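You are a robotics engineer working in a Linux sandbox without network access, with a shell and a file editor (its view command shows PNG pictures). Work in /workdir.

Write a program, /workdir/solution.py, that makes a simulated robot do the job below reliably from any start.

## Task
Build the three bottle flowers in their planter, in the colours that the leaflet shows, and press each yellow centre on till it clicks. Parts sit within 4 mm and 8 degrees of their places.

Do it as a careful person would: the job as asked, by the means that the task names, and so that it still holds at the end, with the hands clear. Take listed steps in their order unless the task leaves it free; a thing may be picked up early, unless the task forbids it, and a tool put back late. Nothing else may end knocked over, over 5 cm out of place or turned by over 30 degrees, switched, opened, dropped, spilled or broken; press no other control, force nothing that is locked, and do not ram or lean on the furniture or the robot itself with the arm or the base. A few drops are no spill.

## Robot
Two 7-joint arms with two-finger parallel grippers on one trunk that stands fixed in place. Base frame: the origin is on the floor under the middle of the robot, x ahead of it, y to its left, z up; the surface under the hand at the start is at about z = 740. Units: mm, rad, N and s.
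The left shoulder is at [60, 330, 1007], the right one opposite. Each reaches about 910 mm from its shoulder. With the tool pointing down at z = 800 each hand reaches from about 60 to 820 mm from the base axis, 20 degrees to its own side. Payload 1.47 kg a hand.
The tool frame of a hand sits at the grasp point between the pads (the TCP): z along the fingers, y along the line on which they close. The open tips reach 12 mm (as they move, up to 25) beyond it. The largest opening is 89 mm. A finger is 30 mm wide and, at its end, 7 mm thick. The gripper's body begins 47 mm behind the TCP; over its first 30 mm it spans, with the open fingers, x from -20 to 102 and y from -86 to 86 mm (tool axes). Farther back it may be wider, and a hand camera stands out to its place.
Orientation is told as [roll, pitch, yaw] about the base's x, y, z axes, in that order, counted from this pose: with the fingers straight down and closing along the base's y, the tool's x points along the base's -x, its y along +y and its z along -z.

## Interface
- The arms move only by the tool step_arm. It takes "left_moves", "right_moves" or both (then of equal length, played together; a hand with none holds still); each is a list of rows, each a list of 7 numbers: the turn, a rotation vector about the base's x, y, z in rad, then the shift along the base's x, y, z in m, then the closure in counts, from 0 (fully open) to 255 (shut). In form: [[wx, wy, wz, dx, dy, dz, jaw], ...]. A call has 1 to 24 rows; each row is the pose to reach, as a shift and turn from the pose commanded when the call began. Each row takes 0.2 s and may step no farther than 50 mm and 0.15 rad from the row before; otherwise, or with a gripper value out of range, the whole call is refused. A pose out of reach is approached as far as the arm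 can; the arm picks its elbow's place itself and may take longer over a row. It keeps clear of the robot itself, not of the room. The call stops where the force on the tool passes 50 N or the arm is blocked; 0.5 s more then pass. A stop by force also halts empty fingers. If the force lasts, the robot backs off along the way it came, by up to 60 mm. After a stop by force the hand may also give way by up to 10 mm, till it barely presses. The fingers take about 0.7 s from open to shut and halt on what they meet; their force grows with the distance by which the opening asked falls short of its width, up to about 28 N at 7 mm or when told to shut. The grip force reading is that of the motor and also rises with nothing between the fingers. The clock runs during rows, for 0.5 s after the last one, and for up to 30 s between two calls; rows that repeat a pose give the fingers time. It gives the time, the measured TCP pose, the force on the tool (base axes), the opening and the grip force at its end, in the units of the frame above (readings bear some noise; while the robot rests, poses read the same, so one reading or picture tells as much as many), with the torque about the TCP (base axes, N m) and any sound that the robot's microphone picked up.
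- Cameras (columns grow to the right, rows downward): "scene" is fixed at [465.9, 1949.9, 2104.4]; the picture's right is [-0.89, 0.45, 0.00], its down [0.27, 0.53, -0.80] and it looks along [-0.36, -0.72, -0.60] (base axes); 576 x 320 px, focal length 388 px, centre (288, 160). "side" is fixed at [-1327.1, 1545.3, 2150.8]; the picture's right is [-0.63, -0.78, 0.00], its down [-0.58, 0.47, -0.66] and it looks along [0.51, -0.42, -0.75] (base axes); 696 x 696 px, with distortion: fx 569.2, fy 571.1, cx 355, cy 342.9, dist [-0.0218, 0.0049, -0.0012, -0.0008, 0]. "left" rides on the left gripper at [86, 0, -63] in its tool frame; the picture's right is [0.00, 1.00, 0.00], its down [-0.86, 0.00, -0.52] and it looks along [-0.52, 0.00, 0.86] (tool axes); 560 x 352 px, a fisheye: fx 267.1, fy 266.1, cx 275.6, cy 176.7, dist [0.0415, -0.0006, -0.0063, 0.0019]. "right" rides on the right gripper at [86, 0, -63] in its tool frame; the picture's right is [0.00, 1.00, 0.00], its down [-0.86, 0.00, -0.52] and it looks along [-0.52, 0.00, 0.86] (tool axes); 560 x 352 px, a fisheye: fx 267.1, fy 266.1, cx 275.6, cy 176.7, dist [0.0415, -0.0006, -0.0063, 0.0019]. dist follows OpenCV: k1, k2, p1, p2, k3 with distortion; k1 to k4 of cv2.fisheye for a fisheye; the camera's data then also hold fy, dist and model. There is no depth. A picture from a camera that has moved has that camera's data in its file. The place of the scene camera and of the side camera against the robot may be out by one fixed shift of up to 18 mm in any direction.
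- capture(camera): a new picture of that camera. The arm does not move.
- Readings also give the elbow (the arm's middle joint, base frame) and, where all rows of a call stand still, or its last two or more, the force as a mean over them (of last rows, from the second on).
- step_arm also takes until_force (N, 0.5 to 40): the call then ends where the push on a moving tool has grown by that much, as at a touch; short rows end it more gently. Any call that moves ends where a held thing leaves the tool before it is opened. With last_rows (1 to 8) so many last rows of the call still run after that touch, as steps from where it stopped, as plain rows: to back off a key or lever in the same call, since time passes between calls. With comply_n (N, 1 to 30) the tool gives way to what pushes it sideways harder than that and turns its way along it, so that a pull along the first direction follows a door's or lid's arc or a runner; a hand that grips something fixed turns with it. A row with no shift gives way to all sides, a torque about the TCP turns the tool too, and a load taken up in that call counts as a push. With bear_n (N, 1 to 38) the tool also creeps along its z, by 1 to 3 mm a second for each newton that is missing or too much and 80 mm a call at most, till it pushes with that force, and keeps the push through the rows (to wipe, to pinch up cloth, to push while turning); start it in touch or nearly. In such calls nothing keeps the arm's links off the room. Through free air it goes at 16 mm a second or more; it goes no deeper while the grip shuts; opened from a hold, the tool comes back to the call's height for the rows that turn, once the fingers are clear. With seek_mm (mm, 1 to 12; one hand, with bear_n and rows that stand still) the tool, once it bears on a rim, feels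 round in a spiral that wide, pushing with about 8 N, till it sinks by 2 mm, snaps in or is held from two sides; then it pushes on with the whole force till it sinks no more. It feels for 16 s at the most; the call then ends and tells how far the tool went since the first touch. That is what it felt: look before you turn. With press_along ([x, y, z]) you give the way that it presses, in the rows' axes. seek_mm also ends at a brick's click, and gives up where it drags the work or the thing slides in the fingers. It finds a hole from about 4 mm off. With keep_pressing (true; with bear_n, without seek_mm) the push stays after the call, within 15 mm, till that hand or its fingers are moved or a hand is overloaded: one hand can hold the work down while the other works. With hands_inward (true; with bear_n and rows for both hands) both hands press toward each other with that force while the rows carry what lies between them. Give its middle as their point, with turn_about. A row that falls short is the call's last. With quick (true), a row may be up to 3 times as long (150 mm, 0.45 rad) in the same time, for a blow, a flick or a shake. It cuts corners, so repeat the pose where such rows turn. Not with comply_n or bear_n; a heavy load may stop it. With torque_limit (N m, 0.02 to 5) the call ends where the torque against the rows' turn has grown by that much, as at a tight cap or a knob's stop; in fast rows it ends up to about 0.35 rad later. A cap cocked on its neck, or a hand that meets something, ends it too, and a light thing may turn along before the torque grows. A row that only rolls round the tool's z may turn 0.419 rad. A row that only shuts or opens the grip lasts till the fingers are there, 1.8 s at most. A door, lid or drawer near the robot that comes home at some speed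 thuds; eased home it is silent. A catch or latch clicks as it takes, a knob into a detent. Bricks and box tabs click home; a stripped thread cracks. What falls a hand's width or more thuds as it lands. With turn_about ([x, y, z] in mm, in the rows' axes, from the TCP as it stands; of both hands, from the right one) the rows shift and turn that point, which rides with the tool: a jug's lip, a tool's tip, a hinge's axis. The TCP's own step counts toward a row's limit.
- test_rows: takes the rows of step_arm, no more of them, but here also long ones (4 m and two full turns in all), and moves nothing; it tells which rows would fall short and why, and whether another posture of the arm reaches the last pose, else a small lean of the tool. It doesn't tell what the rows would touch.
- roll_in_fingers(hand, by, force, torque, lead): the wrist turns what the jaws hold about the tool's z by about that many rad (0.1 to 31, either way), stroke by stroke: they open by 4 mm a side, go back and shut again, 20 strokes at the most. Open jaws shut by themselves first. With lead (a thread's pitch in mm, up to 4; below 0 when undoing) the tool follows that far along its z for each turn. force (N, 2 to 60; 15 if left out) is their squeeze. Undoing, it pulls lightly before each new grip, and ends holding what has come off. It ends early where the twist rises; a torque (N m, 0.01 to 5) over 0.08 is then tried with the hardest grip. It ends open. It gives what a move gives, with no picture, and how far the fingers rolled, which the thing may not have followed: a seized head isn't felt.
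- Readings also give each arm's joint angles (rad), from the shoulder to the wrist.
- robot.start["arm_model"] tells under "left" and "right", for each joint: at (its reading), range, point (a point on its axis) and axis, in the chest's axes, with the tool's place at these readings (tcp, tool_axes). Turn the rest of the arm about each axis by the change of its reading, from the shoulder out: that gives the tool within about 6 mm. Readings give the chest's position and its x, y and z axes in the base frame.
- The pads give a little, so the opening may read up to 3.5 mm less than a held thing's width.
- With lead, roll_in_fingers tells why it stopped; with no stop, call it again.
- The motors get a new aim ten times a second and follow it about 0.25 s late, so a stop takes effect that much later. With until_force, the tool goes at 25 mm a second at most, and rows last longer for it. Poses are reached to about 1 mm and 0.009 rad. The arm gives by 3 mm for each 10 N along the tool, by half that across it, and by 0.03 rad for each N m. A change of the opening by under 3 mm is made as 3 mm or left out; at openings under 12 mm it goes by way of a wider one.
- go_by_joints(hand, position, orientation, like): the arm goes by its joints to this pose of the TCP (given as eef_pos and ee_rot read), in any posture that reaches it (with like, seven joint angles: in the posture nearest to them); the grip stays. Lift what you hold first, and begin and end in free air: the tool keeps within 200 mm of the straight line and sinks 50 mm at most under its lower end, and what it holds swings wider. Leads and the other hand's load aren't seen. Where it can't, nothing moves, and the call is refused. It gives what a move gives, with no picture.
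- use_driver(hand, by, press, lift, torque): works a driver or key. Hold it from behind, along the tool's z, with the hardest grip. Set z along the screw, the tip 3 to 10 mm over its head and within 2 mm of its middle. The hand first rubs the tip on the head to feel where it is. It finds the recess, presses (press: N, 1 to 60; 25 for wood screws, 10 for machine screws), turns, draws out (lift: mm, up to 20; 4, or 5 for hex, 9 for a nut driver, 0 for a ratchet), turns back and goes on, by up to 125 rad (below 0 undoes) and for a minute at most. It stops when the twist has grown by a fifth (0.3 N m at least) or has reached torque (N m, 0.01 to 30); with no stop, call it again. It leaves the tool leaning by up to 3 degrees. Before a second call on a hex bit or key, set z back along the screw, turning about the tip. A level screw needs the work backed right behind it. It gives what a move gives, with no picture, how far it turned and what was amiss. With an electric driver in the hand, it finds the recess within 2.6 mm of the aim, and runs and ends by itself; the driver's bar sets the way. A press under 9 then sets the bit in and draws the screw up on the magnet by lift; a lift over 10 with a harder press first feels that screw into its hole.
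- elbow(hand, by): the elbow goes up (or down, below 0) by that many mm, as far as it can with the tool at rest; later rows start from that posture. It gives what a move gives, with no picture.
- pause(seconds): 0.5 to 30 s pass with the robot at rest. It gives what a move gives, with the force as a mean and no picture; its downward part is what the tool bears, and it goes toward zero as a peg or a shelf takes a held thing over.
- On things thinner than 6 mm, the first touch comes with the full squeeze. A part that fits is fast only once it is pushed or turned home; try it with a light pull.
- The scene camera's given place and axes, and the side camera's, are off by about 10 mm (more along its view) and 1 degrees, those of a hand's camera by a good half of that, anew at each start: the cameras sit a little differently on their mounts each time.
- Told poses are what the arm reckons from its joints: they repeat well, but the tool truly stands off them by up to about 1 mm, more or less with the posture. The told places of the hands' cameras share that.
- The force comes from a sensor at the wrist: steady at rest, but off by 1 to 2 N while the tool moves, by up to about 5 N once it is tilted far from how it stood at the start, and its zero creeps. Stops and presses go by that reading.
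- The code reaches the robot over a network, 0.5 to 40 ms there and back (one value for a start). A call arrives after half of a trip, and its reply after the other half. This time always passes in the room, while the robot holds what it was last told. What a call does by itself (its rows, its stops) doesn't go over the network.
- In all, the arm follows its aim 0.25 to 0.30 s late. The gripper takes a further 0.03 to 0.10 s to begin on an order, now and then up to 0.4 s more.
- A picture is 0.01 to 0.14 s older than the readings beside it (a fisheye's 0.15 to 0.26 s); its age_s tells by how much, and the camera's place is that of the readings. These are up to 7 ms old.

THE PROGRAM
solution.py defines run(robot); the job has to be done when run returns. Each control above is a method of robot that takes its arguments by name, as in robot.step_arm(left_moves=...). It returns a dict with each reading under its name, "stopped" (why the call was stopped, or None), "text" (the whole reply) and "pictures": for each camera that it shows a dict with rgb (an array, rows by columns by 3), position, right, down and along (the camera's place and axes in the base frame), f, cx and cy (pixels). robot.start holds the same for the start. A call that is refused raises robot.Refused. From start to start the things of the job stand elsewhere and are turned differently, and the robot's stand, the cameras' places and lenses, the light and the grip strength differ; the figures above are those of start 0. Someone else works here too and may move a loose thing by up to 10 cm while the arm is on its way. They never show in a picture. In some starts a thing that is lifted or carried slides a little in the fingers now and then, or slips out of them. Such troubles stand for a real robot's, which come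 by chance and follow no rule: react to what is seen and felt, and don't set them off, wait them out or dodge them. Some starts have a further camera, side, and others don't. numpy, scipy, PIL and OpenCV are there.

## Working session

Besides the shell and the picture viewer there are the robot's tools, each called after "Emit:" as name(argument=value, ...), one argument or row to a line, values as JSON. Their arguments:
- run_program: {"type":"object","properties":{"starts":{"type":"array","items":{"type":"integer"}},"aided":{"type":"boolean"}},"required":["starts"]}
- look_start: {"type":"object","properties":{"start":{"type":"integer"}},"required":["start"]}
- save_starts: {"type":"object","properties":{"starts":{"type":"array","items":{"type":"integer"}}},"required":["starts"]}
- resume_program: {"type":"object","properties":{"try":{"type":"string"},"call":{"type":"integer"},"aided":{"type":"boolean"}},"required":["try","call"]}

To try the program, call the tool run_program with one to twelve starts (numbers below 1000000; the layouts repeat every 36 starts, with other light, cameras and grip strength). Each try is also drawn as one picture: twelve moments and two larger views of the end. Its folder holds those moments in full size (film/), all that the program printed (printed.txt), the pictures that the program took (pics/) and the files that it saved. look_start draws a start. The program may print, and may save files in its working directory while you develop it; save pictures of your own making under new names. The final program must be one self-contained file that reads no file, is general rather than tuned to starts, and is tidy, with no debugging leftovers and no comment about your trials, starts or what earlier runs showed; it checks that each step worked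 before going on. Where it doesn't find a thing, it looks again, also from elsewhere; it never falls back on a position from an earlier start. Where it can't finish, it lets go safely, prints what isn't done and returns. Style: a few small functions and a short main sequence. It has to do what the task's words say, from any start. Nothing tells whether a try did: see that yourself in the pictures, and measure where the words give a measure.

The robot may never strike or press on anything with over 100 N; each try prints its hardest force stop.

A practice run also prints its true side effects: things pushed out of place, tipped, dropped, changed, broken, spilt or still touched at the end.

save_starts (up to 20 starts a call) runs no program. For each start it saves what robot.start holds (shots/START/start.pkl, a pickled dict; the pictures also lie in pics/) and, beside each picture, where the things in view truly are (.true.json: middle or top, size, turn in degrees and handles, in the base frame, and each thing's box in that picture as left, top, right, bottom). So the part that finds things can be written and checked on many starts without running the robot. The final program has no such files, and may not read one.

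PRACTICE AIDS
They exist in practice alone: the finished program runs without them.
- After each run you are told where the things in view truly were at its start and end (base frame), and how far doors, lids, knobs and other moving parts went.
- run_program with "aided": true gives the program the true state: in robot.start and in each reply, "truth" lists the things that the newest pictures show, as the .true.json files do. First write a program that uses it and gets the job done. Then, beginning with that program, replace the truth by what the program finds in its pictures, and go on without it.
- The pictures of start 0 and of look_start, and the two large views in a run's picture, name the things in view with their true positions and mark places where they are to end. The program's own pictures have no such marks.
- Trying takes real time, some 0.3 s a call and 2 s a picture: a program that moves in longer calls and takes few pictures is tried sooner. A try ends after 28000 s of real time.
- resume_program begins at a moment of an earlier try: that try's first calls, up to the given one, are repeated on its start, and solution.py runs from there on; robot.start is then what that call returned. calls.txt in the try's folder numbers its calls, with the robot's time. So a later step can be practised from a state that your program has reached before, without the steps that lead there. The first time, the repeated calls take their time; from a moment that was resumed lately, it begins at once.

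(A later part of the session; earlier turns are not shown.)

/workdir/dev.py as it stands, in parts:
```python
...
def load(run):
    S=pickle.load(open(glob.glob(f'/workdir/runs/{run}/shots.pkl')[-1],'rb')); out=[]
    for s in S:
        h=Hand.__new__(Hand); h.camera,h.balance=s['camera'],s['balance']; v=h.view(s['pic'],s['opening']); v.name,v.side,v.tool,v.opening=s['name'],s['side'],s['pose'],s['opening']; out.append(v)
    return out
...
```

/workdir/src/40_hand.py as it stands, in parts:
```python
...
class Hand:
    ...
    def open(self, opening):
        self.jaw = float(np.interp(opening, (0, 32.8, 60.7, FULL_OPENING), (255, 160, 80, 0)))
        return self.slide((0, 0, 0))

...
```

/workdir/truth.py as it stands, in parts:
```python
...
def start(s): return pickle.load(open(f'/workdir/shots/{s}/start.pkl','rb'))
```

```bash
cd /workdir && cat src/65_table.py src/90_main.py exp/debug.py
```

```text
# ---------------------------------------------------------------- the work table

HEADINGS = np.arange(60) * np.pi / 30
LEANS = {-0.2: 2.0, 0.0: 0.5, 0.15: 0.15, 0.3: 0.0, 0.45: 0.0, 0.6: 0.15, 0.75: 0.6, 0.95: 4.0, 1.2: 5.0, 1.4: 6.0}


@lru_cache
def all_grips(kind):
    return np.array([[grip_pose(kind, heading, lean) for heading in HEADINGS] for lean in LEANS])


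def play_of(kind):
    """How far the fingers open round a part."""
    return kind.width + (9 if kind.period and kind.grip < 20 else 14)


def yaws_of(kind):
    """The turns against the planter in which a part looks as in the leaflet."""
    return kind.yaw + np.arange(0, 2 * np.pi - 0.01, kind.period or HEADINGS[1])


class Table:
    """What is known of the planter, the fixtures and the parts."""

    def __init__(self, planter, leaflet, wood, parts):
        self.planter, self.leaflet, self.wood, self.parts = planter, leaflet, wood, parts
        self.boards = np.zeros(wood.shape, np.uint8)
        for contour in cv2.findContours(np.uint8(wood > 0.6), cv2.RETR_EXTERNAL, cv2.CHAIN_APPROX_SIMPLE)[0]:
            if cv2.contourArea(contour) * CELL ** 2 > 150 ** 2:
                cv2.fillConvexPoly(self.boards, np.int32(np.round(cv2.boxPoints(cv2.minAreaRect(contour)))), 1)
        stems = np.array([part.pose[:3, 3] for part in parts if part.kind is STEM_KIND])
        line = np.linalg.svd(stems - stems.mean(0))[2][0]
        fixtures = [apply(upright(stems.mean(0), np.arctan2(line[1], line[0])), RACK_BAR)]
        fixtures += [PEG + part.pose[:3, 3] for part in parts if part.kind is SLEEVE_KIND]
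        self.ground = paint(np.float32(TABLE + 9 * self.boards), fixtures + [apply(leaflet, slab) for slab in EASEL])

    def pieces(self, without=()):
        return [piece for part in self.parts if part.pose is not None and part not in without
                for piece in pieces_of(part.shape, part.pose)]

    def room(self, without=(), extra=()):
        return Room(paint(self.ground.copy(), [*pieces_of(PLANTER, self.planter), *self.pieces(without), *extra]))

    def flower(self, pot):
        return [part for part in self.parts if part.pot == pot]

    def on_pot(self, pot, height, yaw=0.0):
        return self.planter @ upright((POTS[pot][0], 0, POTS[pot][1] + height), yaw)

    def built(self, last):
        """The pieces of all three flowers as they will stand once this kind of part is on them."""
        return [piece for kind in KINDS[:KINDS.index(last) + 1] for pot in range(3)
                for piece in pieces_of(kind.shape(""), self.on_pot(pot, kind.seat, kind.yaw))]

    def move_planter(self, pose):
        for part in self.parts:
            if part.pot is not None:
                part.pose = pose @ inverse(self.planter) @ part.pose
        self.planter = pose

    def free_spots(self, radius):
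        """Level places between and on the boards where a part has room."""
        heights = paint(self.ground.copy(), pieces_of(PLANTER, self.planter) + self.pieces())
        between = cv2.fillConvexPoly(np.zeros_like(self.boards), cv2.convexHull(cv2.findNonZero(self.boards)), 1)
        kernel = round_kernel(int((radius + 12) / CELL))
        bare = np.uint8(between & np.where(self.boards, self.wood > 0.8, heights == TABLE))
        free = (cv2.erode(bare, kernel) > 0) & (cv2.dilate(heights, kernel) == cv2.erode(heights, kernel))
        return np.dstack([GRID, heights])[::8, ::8][free[::8, ::8]]

    def pick_costs(self, hand, part, room):
        poses = part.pose @ all_grips(part.kind)
        lifted = shifted(poses, way_out(poses) * part.kind.draw)
        on_edges = 0.5 + 0.5 * np.cos(8 * HEADINGS)  # the sleeve has eight faces, and rolls if gripped between them
        return room.cost(hand.shoulder, poses, hand_points(play_of(part.kind)), lifted) \
            + np.array([*LEANS.values()])[:, None] + on_edges * (part.kind is SLEEVE_KIND)

    def place_costs(self, hand, kind, pot, poses):
        lifted = shifted(poses, UP * (kind.mouth - kind.seat + 12))
        return self.room(self.flower(pot)).cost(hand.shoulder, poses, hand_points(play_of(kind)), lifted)

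    def onward_costs(self, hand, kind, pot):
        """For each grip, the cost of the easiest way to put a part that is held so on this pot."""
        costs = self.place_costs(hand, kind, pot, self.on_pot(pot, kind.seat, kind.yaw) @ all_grips(kind))
        ways = len(yaws_of(kind))
        return np.tile(costs.reshape(len(LEANS), ways, -1).min(1), ways)
def run(robot):
    builder = Builder([Hand(robot, "left"), Hand(robot, "right")])
    try:
        builder.table, builder.colours = survey(builder.hands)
        for part in builder.table.parts:
            if part.height < 50:
                builder.persist(builder.make_way, part)
        for kind in KINDS:
            for _ in POTS:
                builder.persist(builder.add, kind)
        builder.travel(home_of(builder.hand))
    except Stuck as trouble:
        print("Stopped:", trouble)
import pickle, time, traceback
np.set_printoptions(precision=1, suppress=True, linewidth=200)
SHOTS, LOG, STACK, NOW, INSIDE = [], [], [], [0.0], []
def log(*a): LOG.append('%5.0f ' % NOW[0] + '. ' * len(STACK) + ' '.join(str(x) for x in a))
def pp(p): return '%s ax%s yaw %.0f' % (p[:3, 3], np.degrees(p[:2, 2]) if p[2, 2] > .7 else np.round(p[:3, 2], 2), np.degrees(yaw_of(p)))
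_capture = Hand.capture
def capture(h):
    pic = _capture(h); SHOTS.append(dict(name='/'.join(STACK), side=h.side, pic=pic, pose=h.pose.copy(), opening=h.opening, camera=h.camera, balance=h.balance)); log('pic', len(SHOTS) - 1); return pic
Hand.capture = capture
_read = Hand.read
def read(h, r):
    _read(h, r); NOW[0] = r['time_s']; heard = [l for l in r['text'].split('\n') if l.startswith('heard')]
    j = np.array(r[h.side + '_joint angles']); m = posture(h.shoulder, h.pose)
    log(h.side[0], h.pose[:3, 3], 'h%.0f l%.0f' % (np.degrees(heading_of(h.pose)), np.degrees(np.arccos(-h.pose[2, 2]))), 'F', h.force, 'w', h.opening, 'elb%.0f j6 %.1f' % (np.linalg.norm(r[h.side + '_elbow'] - m[2]), j[5]), 'TOUCH' if 'changed by as much as was asked' in (r['stopped'] or '') else (r['stopped'] or '')[:150], *heard)
    if heard and 'snap' not in str(heard): print(LOG[-1])
    return r
Hand.read = read
_fit = fit
def fit(views, shape, pose, freedom, reaches=(8, 5, 3, 2)):
    p, s = _fit(views, shape, pose, freedom, reaches)
    if STACK and STACK[-1] not in ('survey', 'search', 'find_planter_again') and not INSIDE: log('fit', list(shape), pp(p), 'd', (p - pose)[:3, 3], 'share %.2f' % s)
    return p, s
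_settle = settle
def settle(views, shape, starts, *a):
    INSIDE.append(1); p, s = _settle(views, shape, starts, *a); INSIDE.pop(); log('settle', list(shape), pp(p), 'd', (p - starts[0])[:3, 3], 'share %.2f' % s); return p, s
def traced(f, name):
    def g(*a, **k):
        log(name, *[getattr(x, 'name', x) for x in a if isinstance(x, (Part, Kind, int))]); STACK.append(name)
        try: return f(*a, **k)
        except Setback as e: log('SETBACK', e); raise
        finally: STACK.pop()
    return g
for n in dir(Builder):
    if n in 'inspect search fetch let_go bring find_planter_again thread lower press put_on put_aside make_way add press_with_fingertips sits grip turn_over'.split(): setattr(Builder, n, traced(getattr(Builder, n), n))
survey = traced(survey, 'survey')
_run = run
def run(robot):
    t0 = time.time()
    try: _run(robot)
    except Exception: traceback.print_exc(); raise
    finally:
        for s in SHOTS:
            if s['name'] == 'survey':
                last = [x for x in SHOTS if x['side'] == s['side']][-1]; s.update(camera=last['camera'], balance=last['balance'])
        pickle.dump(SHOTS, open('shots.pkl', 'wb')); open('log.txt', 'w').write('\n'.join(LOG) + '\n'); print('real %.0f cpu %.0f pics %d' % (time.time() - t0, time.process_time(), len(SHOTS)))
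```

```bash
cd /workdir && cat src/70_work.py
```

```text
# ---------------------------------------------------------------- the work

# Places to look from, for the left hand: x, y and lean. The second set is for a second look.
LOOKOUTS = (((500, 420, 0.4), (690, 400, 0.7), (640, 60, 0.75)), ((720, 500, 0.6), (600, 280, 0.55), (420, 0, 0.3)))
SEARCH = [np.zeros(3)] * 2 + [radius * turn(UP * (k * 2.1 + (k > 2) * 1.05 + radius))[:, 0]
                              for radius in (1.1, 2.2) for k in range(6)]


class Stuck(Exception):
    """The job cannot be carried on."""


class Setback(Exception):
    """A step did not work and has to be begun again."""


def home_of(hand):
    return tool_pose((380, 480 * hand.sign, 1100), 0.3 * hand.sign, 0.1)


def look_round(hand, places):
    """Pictures from high above this hand's half of the table."""
    pictures = []
    for x, y, lean in places:
        hand.go(tool_pose((x, y * hand.sign, 1080), 0, lean))
        pictures.append(hand.capture())
    return pictures


def survey(hands):
    """Calibrates both cameras and finds everything. Returns the table and the colours of each kind, pot by pot."""
    for hand in hands:
        hand.go(moved(hand.pose, UP * (1100 - hand.pose[2, 3])))
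        hand.swing(home_of(hand))
    views = []
    for places in LOOKOUTS:
        for hand in hands:
            hand.open(FULL_OPENING)
            pictures = look_round(hand, places)
            if places is LOOKOUTS[0]:
                pictures += hand.calibrate(np.array([600, 150 * hand.sign, 1140]))
            views += [hand.view(picture, hand.opening) for picture in pictures]
            hand.go(home_of(hand))
        planter, planter_share = find_planter(views)
        leaflet, leaflet_share = find_leaflet(views, planter)
        beside = [view.without(pieces_of(LEAFLET, leaflet)) for view in views]
        parts = find_kit(beside)
        missing = [part.name for part in parts if part.pose is None]
        missing += [name for name, share in (("planter", planter_share), ("leaflet", leaflet_share)) if share < 0.3]
        if not missing:
            colours = {kind: read_leaflet(views, leaflet, kind) if kind.name in PRINTED_RINGS else kind.colours
                       for kind in KINDS}
            return Table(planter, leaflet, plan_map(beside, "wood", TABLE + 9), parts), colours
    raise Stuck("not found: " + ", ".join(missing))


class Builder:
    def __init__(self, hands):
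        self.hands, self.hand = hands, hands[0]
        self.table = self.colours = self.part = self.held = self.origin = None

    # ---- moving about

    def use(self, hand):
        if hand is not self.hand:
            self.travel(home_of(self.hand))
        self.hand = hand

    def points(self):
        points = hand_points(round(self.hand.opening))
        return points if self.part is None else np.vstack([points, apply(self.held, self.part.skin)])

    def travel(self, goal, gap=20):
        """Takes the hand, with what it holds, over everything to a pose."""
        hand, room = self.hand, self.table.room()
        for _ in range(2):
            if hand.go(*room.route(hand, goal, self.points(), gap)):
                return self.check_grip()
            self.check_grip()
            high = [within_reach(hand.shoulder, moved(pose, UP * (1200 - pose[2, 3]))) for pose in (hand.pose, goal)]
            hand.go(moved(hand.pose, UP * 30), high[0])
            hand.swing(high[1])
        raise Setback("the arm did not get there")

    def easiest(self, poses, without=()):
        poses = np.array([within_reach(self.hand.shoulder, pose) for pose in poses])
        costs = self.table.room(without).cost(self.hand.shoulder, poses, self.points())
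        return poses[np.argmin(costs + 0.02 * np.arange(len(poses)))]

    def look_beside(self, pose, lift):
        """A view of what lies under the fingers at this pose, from a little above and to the side."""
        ahead = turn(UP * heading_of(pose))
        self.travel(self.easiest([moved(pose, ahead @ (x, y, lift + z)) for z in (0, 40, 90)
                                  for x, y in ((-40, 40), (-40, -40), (-60, 0), (0, 50), (0, -50))]))
        return self.hand.look()

    # ---- finding

    def inspect(self, part, grasp):
        """Takes a close look at a part that is about to be gripped."""
        hover = moved(grasp, way_out(grasp) * (part.height - part.kind.grip + 35))
        views = [self.look_beside(hover, 40)]
        self.travel(self.easiest([moved(hover, UP * z) for z in (0, 30, 60)]), 10)
        views.append(self.hand.look())
        if part.height > 50:
            starts, tilt, enough = [part.pose @ upright((0, 0, 0), yaw) for yaw in (0, np.pi)], 0.03, 1
        else:
            starts, tilt, enough = [part.pose] + rest_poses(part, part.middle() - UP * part.height / 2), 0.2, 0.85
        part.pose, share = settle(views, part.shape, starts, (5, 5, 4, tilt, tilt, 0.15), enough, (14, 8, 4, 2.5, 2))
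        if min(share, agreement(views[-1:], part.shape, part.pose)) < 0.3:
            part.pose = None
            raise Setback(f"the {part.name} is not where it was")

    def search(self, part):
        """Looks for a part that was moved or dropped: first under the hand, then all over the table."""
        table, views = self.table, []
        x, y, _ = self.hand.pose[:3, 3]
        near = [(self.hand, [(x + dx, (y + dy) * self.hand.sign, 0.5) for dx, dy in ((-60, 60), (0, -60))])]
        for hand, places in near + [(hand, places) for places in LOOKOUTS for hand in self.hands]:
            self.use(hand)
            for x, y, lean in places:
                self.travel(within_reach(hand.shoulder, tool_pose((x, y * hand.sign, 1030), 0, lean)))
                views.append(hand.look().without(table.pieces() + pieces_of(LEAFLET, table.leaflet)))
            for part.pose in find_parts(views, part, 1, (750,), True):
                return
        raise Stuck(f"the {part.name} is lost")

    # ---- holding

    def holding(self):
        return self.hand.opening > self.part.kind.width - 4.5

    def check_grip(self):
        if self.part is not None and not self.holding():
            part, self.part = self.part, None
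            raise Setback(f"the {part.name} is not in the fingers")

    def measure_grip(self, view, gain=0.08):
        """Finds how the part sits between the fingers, if that fits the picture better than what is known."""
        views, shape, pads = [view.in_frame(self.hand.pose)], self.part.shape, frame(UP * 18)
        starts = [self.held] + [self.held @ upright((0, 0, 0), roll) for roll in (-0.35, 0.35) if self.part.kind.period]
        starts += [pads @ frame(rotation=turn([0, swing, 0])) @ inverse(pads) @ self.held for swing in (-0.2, 0.2)]
        starts += [moved(self.held, -self.hand.pose[2, :3] * sink) for sink in (5, 12)]
        held, share = settle(views, shape, starts, (2, 0.5, 2, 0.02, 0.08, 0.05), 0.85, (6, 4, 2.5, 2))
        if share > max(0.45, agreement(views, shape, self.held) + gain):
            self.held = held

    def fetch(self, part, onward):
        """Picks a part up with the grip that is easiest here and, by the `onward` costs, afterwards."""
        hand, kind = self.hand, part.kind
        hand.open(play_of(kind))
        for close in (False, True):
            grasps = part.pose @ all_grips(kind)
            costs = self.table.pick_costs(hand, part, self.table.room([part])) + onward
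            costs += (0.3 if close else 0.03) * np.linalg.norm((grasps - hand.pose)[..., :3, :3], axis=(-1, -2))
            if costs.min() >= BARRED:
                raise Setback(f"no room to grip the {part.name}")
            grasp = grasps[np.unravel_index(costs.argmin(), costs.shape)]
            if not close:
                self.inspect(part, grasp)
        self.grip(part, grasp)
        hand.feel(way_out(grasp) * kind.draw, 15)
        self.check_grip()
        self.measure_grip(hand.look(), 0)

    def grip(self, part, grasp):
        hand, out = self.hand, way_out(grasp)
        self.travel(moved(grasp, out * (part.height - part.kind.grip + 14)), 5)
        hand.feel((grasp - hand.pose)[:3, 3], 4, 3)
        self.origin, self.held, part.pose = part.pose, inverse(hand.pose) @ part.pose, None
        if hand.near(grasp, 6):
            hand.open(0)
            if abs(hand.opening - part.kind.width) < 4:
                self.part = part
                return
            hand.open(max(play_of(part.kind), hand.opening + 6))
        hand.slide(out * (part.height - part.kind.grip + 30))
        raise Setback(f"the fingers missed the {part.name}")

    def let_go(self):
        part, self.part = self.part, None
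        part.pose = self.hand.pose @ self.held
        self.hand.open(play_of(part.kind))
        above = self.table.room().levels[2][cells(self.hand.pose[:3, 3])] - apply(part.pose, UP * part.kind.grip)[2]
        self.hand.slide(way_out(self.hand.pose) * np.clip(above + 30, 40, 100), 12)

    def foot(self):
        return (self.hand.pose @ self.held)[:3, 3]

    # ---- putting on

    def find_mouth(self, pot, views):
        """Where the foot of the held part has to enter and where it has to end, or None if that doesn't show."""
        table, kind = self.table, self.part.kind
        if kind in (STEM_KIND, SLEEVE_KIND):
            planter, share = fit(views, PLANTER, table.planter, (4, 4, 1.5, 0, 0, 0.03))
            if share < 0.45:
                return None
            table.move_planter(planter)
        if kind is STEM_KIND:
            pot_pose, share = fit(views, POT_TOP, table.on_pot(pot, 0), (1.5, 1.5, 0.5, 0, 0, 0), (3, 2))
            return pot_pose[:3, 3], pot_pose[:3, 3] + UP * kind.seat
        stem, share = fit(views, STEM_TIP, table.on_pot(pot, STEM_KIND.seat), (4, 4, 1.5, 0, 0, 0), (14, 8, 4, 2.5, 2))
        mouth = stem[:3, 3] + UP * (kind.mouth - STEM_KIND.seat)
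        end = table.on_pot(pot, 0)[:3, 3] if kind is SLEEVE_KIND else mouth + UP * (kind.seat - kind.mouth)
        return (mouth, end) if share > 0.3 else None

    def over(self, point, yaw):
        """The tool's pose with the held part upright and its foot at this point."""
        return upright(point, yaw_of(self.table.planter) + yaw) @ inverse(self.held)

    def bring(self, pot):
        """Carries the held part over its pot. Returns its turn, the mouth and the end of its way in."""
        hand, table, kind = self.hand, self.table, self.part.kind
        for _ in range(2):
            yaws = yaws_of(kind)
            poses = np.array([self.over(table.on_pot(pot, kind.seat)[:3, 3], yaw) for yaw in yaws])
            costs = table.place_costs(hand, kind, pot, poses)
            costs += 0.05 * np.linalg.norm((poses - hand.pose)[:, :3, :3], axis=(-1, -2))
            if costs.min() >= BARRED:
                raise Setback(f"no room to put the {self.part.name} on")
            yaw, views = yaws[costs.argmin()], []
            hover = self.over(table.on_pot(pot, kind.mouth + 14)[:3, 3], yaw)
            for pose, lift in ((hover, 15), (moved(hover, turn(UP * heading_of(hover)) @ (-5, -50, 0)), 0)):
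                view = self.look_beside(pose, lift)
                self.measure_grip(view)
                views.append(view.without(pieces_of(self.part.shape, hand.pose @ self.held)))
            way = self.find_mouth(pot, views)
            if way:
                return yaw, *way
            self.find_planter_again()
        raise Setback("the pot does not show")

    def find_planter_again(self):
        hand, views = self.hand, []
        x, y, _ = self.table.planter[:3, 3]
        for dx, dy in ((-140, 60), (-140, -60), (-40, 0)):
            self.travel(within_reach(hand.shoulder, tool_pose((x + dx, y + dy, 1120), 0, 0.45)))
            views.append(hand.look().without(pieces_of(LEAFLET, self.table.leaflet)))
        planter, share = find_planter(views)
        if share > 0.3:
            self.table.move_planter(planter)

    def thread(self, yaw, mouth, end):
        """Starts the held part into its hole or onto its stem, feeling round the mouth if it stands on the rim."""
        hand, depth = self.hand, min(9, (mouth - end)[2] - 4)
        self.travel(self.over(mouth + UP * 10, yaw), 4)
        for offset in SEARCH:
            self.measure_grip(hand.look())
            hand.go(self.over(mouth + offset + UP * 4, yaw))
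            for force in (4, 6):
                hand.feel(mouth + offset - UP * depth - self.foot(), force, 0.8)
                if self.foot()[2] < mouth[2] - depth + 1.5 or not self.holding():
                    return
                if self.foot()[2] > mouth[2] - 1.5:
                    break
            hand.slide(UP * (mouth[2] + 8 - self.foot()[2]))
        raise Setback(f"the {self.part.name} does not go on")

    def lower(self, end):
        """Slides the threaded part down till it sits."""
        while self.holding() and self.foot()[2] > end[2] + 12:
            way = end - self.foot()
            if not self.hand.feel(way * min(90, -way[2] - 8) / -way[2], 6):
                break
        for force in (3, 6, 9):
            if self.holding() and self.foot()[2] > end[2] + 2.5:
                self.hand.feel(end - UP * 4 - self.foot(), force, 1.2)

    def press(self, force):
        """Pushes straight down and eases off again. Tells whether there was a click."""
        hand = self.hand
        clicked = "snap" in hand.slide(-UP * (force + 14), 2, until_force=force)["text"]
        for _ in range(4):
            if hand.force[2] > 3:
                hand.slide(UP * hand.force[2] * 0.6)
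        return clicked

    def press_with_fingertips(self, centre):
        hand = self.hand
        hand.open(0)
        points = apply(hand.pose, hand_points(0))
        tips = points[points[:, 2] < points[:, 2].min() + 1].mean(0)
        above = moved(hand.pose, apply(centre.pose, UP * (centre.height + 8)) - tips)
        for force in (25, 35):
            if not centre.clicked and hand.go(above):
                centre.clicked = self.press(force)
        hand.go(moved(above, UP * 25))

    def sits(self, part, seat):
        """Looks at a part that was let go on its flower, and tells whether it is at its seat."""
        starts = [moved(seat, UP * lift) @ upright((0, 0, 0), roll)
                  for lift in (0, 8, 20, part.pose[2, 3] - seat[2, 3]) for roll in (0, -0.35, 0.35)]
        part.pose, share = settle([self.hand.look()], part.shape, starts, (2, 2, 3, 0.01, 0.01, 0.1), 0.7, (8, 4, 2.5, 2))
        if share < 0.35:
            part.pose = None
            raise Setback(f"the {part.name} is not on its flower")
        turned = abs(wrap(yaw_of(part.pose) - yaw_of(seat), part.kind.period)) if part.kind.period else 0
        return part.pose[2, 3] < seat[2, 3] + (5 if part.kind is CENTRE_KIND else 3.5) and turned < 0.08

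    def put_on(self, pot):
        hand, part = self.hand, self.part
        yaw, mouth, end = self.bring(pot)
        self.thread(yaw, mouth, end)
        seat = upright(end, yaw_of(self.table.planter) + yaw)
        for last in (False, False, True):
            if part.kind is CENTRE_KIND:
                part.clicked = self.holding() and self.press(22)
            else:
                self.lower(end)
            self.let_go()
            part.sits = self.sits(part, seat)
            if part.kind is CENTRE_KIND and not part.clicked:
                self.press_with_fingertips(part)
                part.sits = part.clicked
            if part.sits or last or part.kind is CENTRE_KIND:
                break
            self.grip(part, upright(np.append(end[:2], part.pose[2, 3]), yaw_of(part.pose)) @ inverse(self.held))
            hand.go(self.over(self.foot() + UP * 5, yaw))
        part.pot, part.pose = pot, seat

    # ---- the order of things

    def put_aside(self, room):
        """Sets the held part down where it will be easy to take again."""
        hand, part = self.hand, self.part
        spots = self.table.free_spots(part.radius) if part.height < 50 else []
        poses = np.array([upright(spot, yaw) for spot in spots for yaw in HEADINGS[::5]] or [self.origin]) @ inverse(self.held)
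        costs = room.cost(hand.shoulder, poses, hand_points(play_of(part.kind)))
        goal = poses[np.argmin(costs + np.linalg.norm(poses[:, :2, 3] - self.table.planter[:2, 3], axis=1) / 1000)]
        self.travel(moved(goal, UP * part.kind.draw))
        hand.feel(-UP * (part.kind.draw + 5), 3, 2)
        self.check_grip()
        self.let_go()

    def make_way(self, part):
        """Moves a part out now if the flowers would leave too little room to reach it later."""
        table = self.table
        later = table.room([other for other in table.parts if other is part or other.height > 50],
                           table.built(part.kind))
        if min(table.pick_costs(hand, part, later).min() for hand in self.hands) > 2.5:
            room = table.room([part])
            self.use(min(self.hands, key=lambda hand: table.pick_costs(hand, part, room).min()))
            self.fetch(part, 0)
            self.put_aside(table.room(extra=table.built(part.kind)))

    def choose(self, kind):
        """The part, pot, hand and onward costs to go on with: the hardest pair of the easiest pairing."""
        table = self.table
        parts = [part for part in table.parts if part.kind is kind and part.pot is None]
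        pots = [pot for pot in range(3) if all(part.kind is not kind for part in table.flower(pot))]
        ways = {}
        for hand in self.hands:
            picks = [table.pick_costs(hand, part, table.room([part])) for part in parts]
            for pot in pots:
                onward = table.onward_costs(hand, kind, pot)
                for part, pick in zip(parts, picks):
                    cost = (pick + onward).min() + 0.15 * (hand is not self.hand)
                    if cost < ways.get((part, pot), (np.inf,))[0]:
                        ways[part, pot] = cost, part, pot, hand, onward
        pairings = [[ways[pair] for pair in zip(parts, order)] for order in permutations(pots)
                    if all(part.colour == self.colours[kind][pot] for part, pot in zip(parts, order))]
        pairing = min(pairings, key=lambda pairs: sum(min(way[0], 20) for way in pairs))
        return max(pairing, key=lambda way: way[0] if way[0] < BARRED else -way[0])[1:]

    def add(self, kind):
        part, pot, hand, onward = self.choose(kind)
        self.use(hand)
        self.fetch(part, onward)
        self.put_on(pot)

    def persist(self, step, subject):
        """Does a step, and after a setback finds what has moved and does it again."""
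        for _ in range(6):
            try:
                for part in self.table.parts:
                    if part.pose is None:
                        self.search(part)
                return step(subject)
            except Setback as setback:
                print("Trying again:", setback)
                if self.part is not None:
                    self.put_aside(self.table.room())
        raise Stuck("too many setbacks")
```

```bash
cd /workdir && ls; ls runs | tail -30; cat dev.py show.py lg.sh sm.py held.py; ls runs/014_start40 | head -20; python3 -c "
import pickle
s=pickle.load(open('shots/0/start.pkl','rb'))
for side in ('left','right'):
    m=s['arm_model'][side]
    print(side, type(m))
    print(m)
"
```

```text
__pycache__
ba.py
ba2.py
base.py
cal0.pkl
cam.py
col.py
dev.py
exp
fing.py
held.py
keep
lf.pkl
lg.sh
m2.py
m3.py
m4.py
m5.py
m6.py
m7.py
meas.py
mk.sh
o1.txt
o2.txt
pics
plan_test.py
runs
shots
show.py
sm.py
solution.py
src
start0
t.py
truth.py
up.py
v
wd.py
010_start13
010_start14
010_start3
010_start4
010_start5
010_start6
010_start7
010_start8
010_start9
011_start0
011_start3
012_start0
013_start37
013_start38
013_start41
013_start43
013_start44
013_start46
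014_start40
014_start42
014_start45
014_start47
014_start48
014_start49
014_start50
014_start51
014_start52
014_start53
014_start54
014_start55
import glob,pickle,json,sys
import numpy as np
for f in sorted(glob.glob('/workdir/src/[0-8]*.py')): exec(compile(open(f).read(),f,'exec'))
np.set_printoptions(precision=2,suppress=True,linewidth=160)
def draw(view,items,centre=None,half=70,scale=4):
    """items: list of (shape,pose)"""
    im=np.clip(view.rgb,0,255).astype(np.uint8)
    if centre is None: o=np.zeros(2); im=cv2.resize(im,None,fx=scale,fy=scale,interpolation=cv2.INTER_CUBIC)
    else:
        o=np.round(view.project(centre))-half
        im=cv2.resize(cv2.getRectSubPix(im,(2*half+1,2*half+1),tuple(map(float,o+half))),None,fx=scale,fy=scale,interpolation=cv2.INTER_CUBIC)
    for shape,pose in items:
        for colour,pieces in shape.items():
            pts,edges,n,found=match_edges(view,[apply(pose,p) for p in pieces],colour,2)
            for q,f in zip(view.project(pts),found):
                cv2.circle(im,tuple(np.int32((q-o+.5)*scale-.5)),1,(0,255,0) if f else (255,0,255),-1)
    return im
def sheet(ims,cols,out='/workdir/v/a.png'):
    h=max(i.shape[0] for i in ims); w=max(i.shape[1] for i in ims)
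    ims=[cv2.copyMakeBorder(i,0,h-i.shape[0],0,w-i.shape[1],cv2.BORDER_CONSTANT) for i in ims]
    while len(ims)%cols: ims.append(np.zeros_like(ims[0]))
    cv2.imwrite(out,np.vstack([np.hstack(ims[i:i+cols]) for i in range(0,len(ims),cols)])[:,:,::-1])
def shape_fit(make,x0,obs,sig,iters=6,reach=(4,3,2,2,2,2)):
    """obs: list of [views,pose,freedom]; fits shape params jointly with poses (numerical, via normal displacement)"""
    x=np.array(x0,float); sig=np.array(sig,float)
    for it in range(iters):
        rows=[]
        for o in obs: o[1],sh=fit(o[0],make(x),o[1],o[2],(reach[it],2))
        data=[]
        S=make(x)
        for k,(views,pose,fr) in enumerate(obs):
            for v in views:
                for c,ps in S.items():
                    P=[apply(pose,p) for p in ps]
                    pts,e,n,f=match_edges(v,P,c,reach[it]); 
                    if not f.any(): continue
                    pts=apply(inverse(pose),pts[f]); allp=np.concatenate(ps)
                    # express each point by the two vertices of its segment
                    W=np.zeros((len(pts),len(allp))); best=np.full(len(pts),1e9); off=0
                    for p in ps:
                        loc=v.local(apply(pose,p))
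                        if loc[:,2].min()>=15:
                            h=cv2.convexHull(np.float32(loc[:,:2]/loc[:,2:]),returnPoints=False)[:,0]
                            for a,b in zip(h,np.roll(h,-1)):
                                d=p[b]-p[a]; t=np.clip((pts-p[a])@d/(d@d+1e-9),0,1); dist=np.linalg.norm(p[a]+t[:,None]*d-pts,axis=1); m=dist<best
                                best[m]=dist[m]; W[m]=0; W[m,off+a]=1-t[m]; W[m,off+b]=t[m]
                        off+=len(p)
                    data.append((k,v,c,W,e[f],n[f]))
        def r(z):
            S=make(z[:len(x)]); out=[]
            for k,v,c,W,e,n in data:
                d=z[len(x)+6*k:len(x)+6*k+6]*obs[k][2]; pose=frame(obs[k][1][:3,3]+d[:3],turn(d[3:])@obs[k][1][:3,:3])
                out.append(((v.project(apply(pose,W@np.concatenate(S[c])))-e)*n).sum(1))
            return np.concatenate(out+[z[len(x):]*.5,(z[:len(x)]-x0)/sig*.5])
        s=least_squares(r,np.append(x,np.zeros(6*len(obs))),loss='cauchy',f_scale=.5,max_nfev=8); x=s.x[:len(x)]
        for k in range(len(obs)):
            d=s.x[len(x)+6*k:len(x)+6*k+6]*obs[k][2]; obs[k][1]=frame(obs[k][1][:3,3]+d[:3],turn(d[3:])@obs[k][1][:3,:3])
    print(x,'med',np.median(abs(s.fun)),len(s.fun))
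    return x
def load(run):
    S=pickle.load(open(glob.glob(f'/workdir/runs/{run}/shots.pkl')[-1],'rb')); out=[]
    for s in S:
        h=Hand.__new__(Hand); h.camera,h.balance=s['camera'],s['balance']; v=h.view(s['pic'],s['opening']); v.name,v.side,v.tool,v.opening=s['name'],s['side'],s['pose'],s['opening']; out.append(v)
    return out
def u8(v): return np.clip(v.rgb,0,255).astype(np.uint8)
# show.py run idx... : sheet of pictures
import sys,pickle,cv2,numpy as np
S=pickle.load(open(f'runs/{sys.argv[1]}/shots.pkl','rb'))
ims=[]
for i in map(int,sys.argv[2:]):
    im=np.ascontiguousarray(S[i]['pic']['rgb'][...,::-1]).copy(); cv2.putText(im,str(i)+' '+S[i]['name'][-30:],(5,18),0,.5,(0,255,255),1); ims.append(im)
n=2 if len(ims)<=4 else 3
while len(ims)%n: ims.append(ims[0]*0)
cv2.imwrite('v/a.png',np.vstack([np.hstack(ims[k:k+n]) for k in range(0,len(ims),n)]))
#!/bin/bash
# lg.sh run from_time to_time
awk -v a=${2:-0} -v b=${3:-99999} '$1>=a && $1<=b' runs/$1/log.txt | sed -E 's/stopped in row ([0-9]+) \((left|right) hand\): the force on the tool changed.*as.*heard/TOUCH\1 heard/; s/stopped in row ([0-9]+) \((left|right) hand\): the force on the tool changed.*/TOUCH\1/; s/ elb[0-9]+ j6 [0-9.-]+//; s/(\. )+//; s/ +/ /g; s/\[ /[/g; s/ \]/]/g' | cut -c1-140
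import sys,re,glob
for d in sorted(sum((glob.glob(f'runs/{a}*') for a in sys.argv[1:]),[])):
    L=open(d+'/log.txt').read().split('\n'); out=[]; cur=None; ph=''
    for l in L:
        m=re.match(r' *(\d+) ((?:\. )*)(.*)',l)
        if not m: continue
        t,txt=int(m[1]),m[3]; w=txt.split()
        if w[0] in('fetch','search'): cur=dict(t=t,name=('S:' if w[0]=='search' else '')+w[1][:2]+w[2][:2],tr=0,notes=[],sh=[],g=''); out.append(cur)
        if w[0] in 'inspect bring thread lower press let_go put_aside check'.split(): ph=w[0]
        if w[0]=='grip' and ph=='let_go': cur['notes'].append(f'REGRIP@{t}')
        if w[0]=='press_with_fingertips': cur['notes'].append('TIPS')
        if w[0]=='put_aside' and cur: cur['notes'].append('ASIDE')
        if cur is None: continue
        if w[0]=='put_on': cur['name']+=w[1]
        if w[0]=='pic' and ph=='thread': cur['tr']+=1
        if w[0] in 'lr' and ph=='thread': cur['g']=w[0]+re.search(r' l(\d+)',txt)[1]
        if w[0]=='settle' and ph in('inspect','let_go') and 'ax[0. 0. -1.]' not in txt: cur['sh'].append(float(w[-1]))
        if w[0]=='SETBACK' and txt not in cur['notes']: cur['notes'].append(txt)
        if 'heard' in txt: cur['notes'].append(txt[txt.index('heard')+7:][:30])
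        if w[0] in 'lr' and 'stopped' in txt and 'changed by as' not in txt: cur['notes'].append(f'@{t}'+txt[txt.index('stopped'):][:120])
        if w[0] in 'lr' and 'TOUCH' in txt and ph in('bring',): cur['notes'].append(f'touch@{t}')
    print(d[5:],'; '.join(f"{c['t']} {c['name']} {c['g']}"+(f" x{c['tr']}" if c['tr']>1 else '')+(f" s{min(c['sh']):.2f}" if c['sh'] and min(c['sh'])<.5 else '')+''.join(' '+n for n in c['notes']) for c in out))
# collects (view in tool frame, kinematic held) for held parts of a kind
exec(open('dev.py').read())
import re
def collect(runs,kindname):
    out=[]
    for d in sorted(sum((glob.glob(f'runs/{a}*') for a in runs),[])):
        try: L=open(d+'/log.txt').read().split('\n')
        except: continue
        S=pickle.load(open(d+'/shots.pkl','rb')); cur=None
        for l in L:
            m=re.match(r' *(\d+) ((?:\. )*)(.*)',l)
            if not m: continue
            txt=m[3]; w=txt.split()
            if w[0]=='fetch': cur=dict(run=d[-2:],t=m[1],colour=w[1],views=[],held=None) if w[2]==kindname else None
            if cur is None: continue
            if w[0]=='pic': k=int(w[1])
            if w[0]=='settle' and 'yaw' not in cur: cur['yaw']=np.radians(float(re.search(r'yaw (-?\d+)',txt)[1]))
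            g=re.search(r"\] \[(.*?)\] ax.* d \[(.*?)\]",txt)
            if g and abs(float(g[1].split()[2]))<300:
                s=S[k]
                if cur['held'] is None:
                    cur['held']=frame(np.array(g[1].split(),float)-np.array(g[2].split(),float),s['pose'][:3,:3].T@turn(UP*cur['yaw'])); out.append(cur)
                if not cur['views'] or cur['views'][-1].k!=k:
                    h=Hand.__new__(Hand); h.camera,h.balance=s['camera'],s['balance']; v=h.view(s['pic'],s['opening']).in_frame(s['pose']); v.k=k; v.tool=s['pose']; v.rgb=v.rgb.astype(np.float16); cur['views'].append(v)
            if w[0]=='let_go': cur=None
    return out
def f32(v): v=copy(v); v.rgb=np.float32(v.rgb); v.maps={}; return v
calls.txt
film
film.png
log.txt
pics
printed.txt
shots.pkl
solution.py
left <class 'dict'>
{'at': [0.71716, -0.18448, -0.23387, 2.02807, -0.04433, 1.29172, -2.63981], 'range': [[-3.05433, 3.05433], [-2.02458, 2.05949], [-3.05433, 3.05433], [-0.05236, 3.15905], [-3.05433, 3.05433], [-1.65806, 3.10669], [-3.05433, 3.05433]], 'point': [[60.0, 330.0, 0.0], [60.0, 330.0, 0.0], [19.5, 365.3, 288.0], [65.3, 341.5, 297.4], [374.8, 176.7, 278.1], [374.8, 176.7, 278.1], [441.7, 140.2, 181.2]], 'axis': [[0.0, 0.0, -1.0], [0.6573, 0.7537, 0.0], [0.1383, -0.1206, -0.983], [0.4676, 0.8829, -0.0425], [-0.8444, 0.4604, 0.2739], [0.4788, 0.8779, 0.0002], [-0.0016, 0.0007, 1.0]], 'slides': [False, False, False, False, False, False, False], 'tcp': [441.9, 140.1, 31.4], 'tool_axes': [[-1.0, -0.0025, -0.0016], [-0.0025, 1.0, -0.0007], [0.0016, -0.0007, -1.0]]}
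right <class 'dict'>
{'at': [1.28229, -0.2227, -1.01369, 2.04535, -0.20124, 1.22208, -2.7927], 'range': [[-3.05433, 3.05433], [-2.02458, 2.05949], [-3.05433, 3.05433], [-0.05236, 3.15905], [-3.05433, 3.05433], [-1.65806, 3.10669], [-3.05433, 3.05433]], 'point': [[60.0, -330.0, 0.0], [60.0, -330.0, 0.0], [41.6, -392.1, 285.8], [92.0, -378.8, 291.9], [424.1, -274.2, 246.2], [424.1, -274.2, 246.2], [495.5, -248.2, 149.3]], 'axis': [[0.0, 0.0, 1.0], [-0.9587, 0.2845, 0.0], [-0.0629, -0.2118, 0.9753], [-0.2714, 0.944, 0.1875], [0.883, 0.3218, -0.3417], [-0.3425, 0.9395, -0.0003], [0.0002, -0.0003, -1.0]], 'slides': [False, False, False, False, False, False, False], 'tcp': [495.6, -248.3, -0.5], 'tool_axes': [[-1.0, -0.0006, -0.0002], [-0.0006, 1.0, -0.0003], [0.0002, -0.0003, -1.0]]}
```

View /workdir/start0/pics/000_left.png

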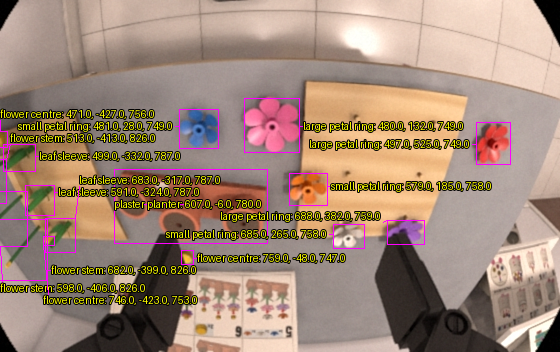

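```bash
cd /workdir && python3 - <<'P'
import pickle
for r in ('014_start40','014_start51','014_start45'):
    S=pickle.load(open(f'runs/{r}/shots.pkl','rb'))
    print(r,len(S),[(i,s['name'].split('/')[-1]) for i,s in enumerate(S) if 'search' in s['name']][:30])
P
cat runs/014_start40/printed.txt | head -30; cat runs/014_start51/printed.txt | head; python3 sm.py 014_start40 014_start51 014_start45
```

```text
014_start40 114 [(94, 'search'), (95, 'search'), (98, 'search'), (99, 'search'), (102, 'search'), (103, 'search'), (106, 'search'), (107, 'search'), (110, 'search'), (111, 'search')]
014_start51 54 [(52, 'search'), (53, 'search')]
014_start45 42 [(40, 'search'), (41, 'search')]
Trying again: the orange small ring is not in the fingers
Trying again: the fingers missed the orange small ring
Trying again: the fingers missed the orange small ring
Trying again: the fingers missed the orange small ring
Trying again: the fingers missed the orange small ring
Trying again: the fingers missed the orange small ring
Stopped: too many setbacks
real 1605 cpu 86 pics 114
  321 . . . r [ 446.3 -281.3 1064.5] h-56 l19 F [-0.2 -0.3 -0.2] w 0.0 elb49 j6 1.2 stopped in row 11 (right hand): the held thing left the tool; the commanded pose is now the measured one heard: thud
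Trying again: the green sleeve is not in the fingers
Trying again: no room to grip the green sleeve
Trying again: no room to grip the green sleeve
Trying again: no room to grip the green sleeve
Trying again: no room to grip the green sleeve
Trying again: no room to grip the green sleeve
Stopped: too many setbacks
real 836 cpu 65 pics 54
014_start40 57 grst2 r25; 111 grst0 r17; 161 grst1 r17; 210 grsl2 r26; 262 grsl0 r10; 313 grsl1 r16; 370 pila1 l15; 428 rela0 r22; 482 pula2 l26; 534 blsm0 r9; 586 whsm1 l26; 633 orsm2  @654stopped in row 5 (left hand): the held thing left the tool; the commanded pose is now the measured one SETBACK the orange small ring is not in the fingers; 656 S:orsm ; 662 orsm  s0.40 SETBACK the fingers missed the orange small ring; 680 S:orsm ; 688 orsm  s0.44 SETBACK the fingers missed the orange small ring; 706 S:orsm ; 714 orsm  s0.42 SETBACK the fingers missed the orange small ring; 731 S:orsm ; 738 orsm  s0.43 SETBACK the fingers missed the orange small ring; 755 S:orsm ; 762 orsm  s0.44 SETBACK the fingers missed the orange small ring
014_start45 56 grst1 r16 x2; 124 grst0 r17; 175 grst2 r16 x5 s0.13 SETBACK the green stem is not on its flower; 269 S:grst  s0.00; 276 grst  SETBACK no room to grip the green stem; 278 grst  SETBACK no room to grip the green stem; 280 grst  SETBACK no room to grip the green stem; 282 grst  SETBACK no room to grip the green stem; 284 grst  SETBACK no room to grip the green stem
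014_start51 86 grst1 r18; 128 grst0 r17; 169 grst2 r17; 211 grsl1 r18; 256 grsl0 r11; 303 grsl2  thud @321stopped in row 11 (right hand): the held thing left the tool; the commanded pose is now the measured one heard: thud SETBACK the green sleeve is not in the fingers; 322 S:grsl ; 328 grsl  SETBACK no room to grip the green sleeve; 336 grsl  SETBACK no room to grip the green sleeve; 338 grsl  SETBACK no room to grip the green sleeve; 339 grsl  SETBACK no room to grip the green sleeve; 341 grsl  SETBACK no room to grip the green sleeve
```

```bash
cd /workdir && ./lg.sh 014_start40 633 660; echo; ./lg.sh 014_start51 303 325; python3 show.py 014_start40 92 93 94 95 96 97
```

```text
 633 l [666.2 -23.5 1002.1] h-21 l26 F [-0.6 -0.1 -0.2] w 26.9 
 633 sits white small ring
 633 pic 90
 633 settle ['white'] [668.3 -25.7 916.6] ax[-0. 0.] yaw -52 d [-0. -0.6 0.7] share 0.92
 633 add small ring
 633 fetch orange small ring
 636 l [666.2 -23.7 1001.6] h-21 l26 F [-0.6 0. -0.2] w 26.9 
 636 inspect orange small ring
 640 l [691.8 291. 869.9] h-48 l16 F [-0.7 0.1 -0.2] w 26.9 
 640 pic 91
 642 l [690.2 235.7 830.4] h-47 l16 F [-0.6 -0.1 -0.1] w 26.9 
 642 pic 92
 642 settle ['orange'] [688.5 234.6 750.9] ax[-0.2 0.7] yaw 6 d [1.1 0.7 1.1] share 0.92
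 642 fit ['orange'] [688.5 234.6 750.9] ax[-0.2 0.7] yaw 6 d [0. 0. 0.] share 0.88
 642 grip orange small ring
 645 l [688.2 235.1 810.2] h-48 l18 F [-0.7 -0.2 -0.2] w 26.9 
 648 l [688.9 234.5 787.7] h-48 l18 F [-0.6 -0.1 0.4] w 26.9 
 650 l [688.8 234.5 787.7] h-48 l18 F [-0.8 0. 0.] w 17.2 
 652 l [689.2 235.4 817.8] h-48 l18 F [-0.7 0. -0.3] w 17.2 
 652 pic 93
 652 settle ['orange'] [-12.1 0. 35.3] ax[0.3 -0. -0.9] yaw -127 d [-0.5 0.2 0.4] share 0.90
 652 fit ['orange'] [-11.6 -0.2 34.9] ax[0.3 0. -1.] yaw -124 d [0. 0. 0.] share 0.84
 652 put_on 2
 652 bring 2
 654 l [689.2 235.6 967.] h-48 l18 F [-0.8 0. 0.3] w 0.0 stopped in row 5 (left hand): the held thing left the tool; the commanded pose is n
 656 l [689.2 235.4 967.] h-48 l18 F [-0.7 -0.1 0.1] w 0.0 
 656 SETBACK the orange small ring is not in the fingers
 656 SETBACK the orange small ring is not in the fingers
 656 SETBACK the orange small ring is not in the fingers
 656 search orange small ring
 659 l [629.7 295.1 1030.] h0 l29 F [-0.4 -0.3 0.] w 0.0 
 659 pic 94

 303 r [402.2 -212.4 966.3] h-32 l11 F [-0.3 -0.4 -0.1] w 26.9 
 303 sits green sleeve
 303 pic 48
 303 settle ['green'] [406.2 -215.2 787.6] ax[-0.1 -0.1] yaw -55 d [0.9 -0.6 1.] share 0.72
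 303 add sleeve
 303 fetch green sleeve
 304 r [402.1 -212.6 966.1] h-32 l11 F [-0.3 -0.4 0.] w 26.9 
 304 inspect green sleeve
 307 r [502.9 -357.4 928.8] h-66 l17 F [-0.3 -0.5 0.] w 26.9 
 307 pic 49
 309 r [483.2 -409.6 888.6] h-66 l17 F [-0.4 -0.4 0.] w 26.9 
 309 pic 50
 309 settle ['green'] [482.4 -411. 749.5] ax[-0.3 0.1] yaw -90 d [0.1 -1.3 -0.8] share 0.84
 309 fit ['green'] [482.4 -411. 749.5] ax[-0.3 0.1] yaw -90 d [0. 0. 0.] share 0.82
 309 grip green sleeve
 311 r [481.5 -410.8 867.1] h-66 l17 F [-0.2 -0.4 0.] w 26.9 
 314 r [482.8 -410.8 837.] h-66 l17 F [-0.4 -0.6 0.2] w 26.9 
 316 r [482.8 -410.8 837.] h-66 l17 F [-0.6 -0.5 0.2] w 12.9 
 318 r [482.7 -410.6 872.6] h-66 l17 F [-0.4 -0.2 -0.1] w 12.9 
 318 pic 51
 318 settle ['green'] [-27.3 0.5 83.] ax[0.4 0. -0.9] yaw 156 d [-1.2 -0.3 -0.6] share 0.73
 318 fit ['green'] [-26.1 0.8 83.6] ax[0.3 -0. -1.] yaw 156 d [0. 0. 0.] share 0.49
 318 put_on 2
 318 bring 2
 321 r [446.3 -281.3 1064.5] h-56 l19 F [-0.2 -0.3 -0.2] w 0.0 stopped in row 11 (right hand): the held thing left the tool; the commanded p
 322 r [446.3 -281. 1064.6] h-56 l19 F [-0.4 -0.5 -0.1] w 0.0 
 322 SETBACK the green sleeve is not in the fingers
 322 SETBACK the green sleeve is not in the fingers
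 322 SETBACK the green sleeve is not in the fingers
 322 search green sleeve
 325 r [386.2 -220.8 1029.8] h-0 l29 F [-0.4 -0.3 0.2] w 0.0 
 325 pic 52
```

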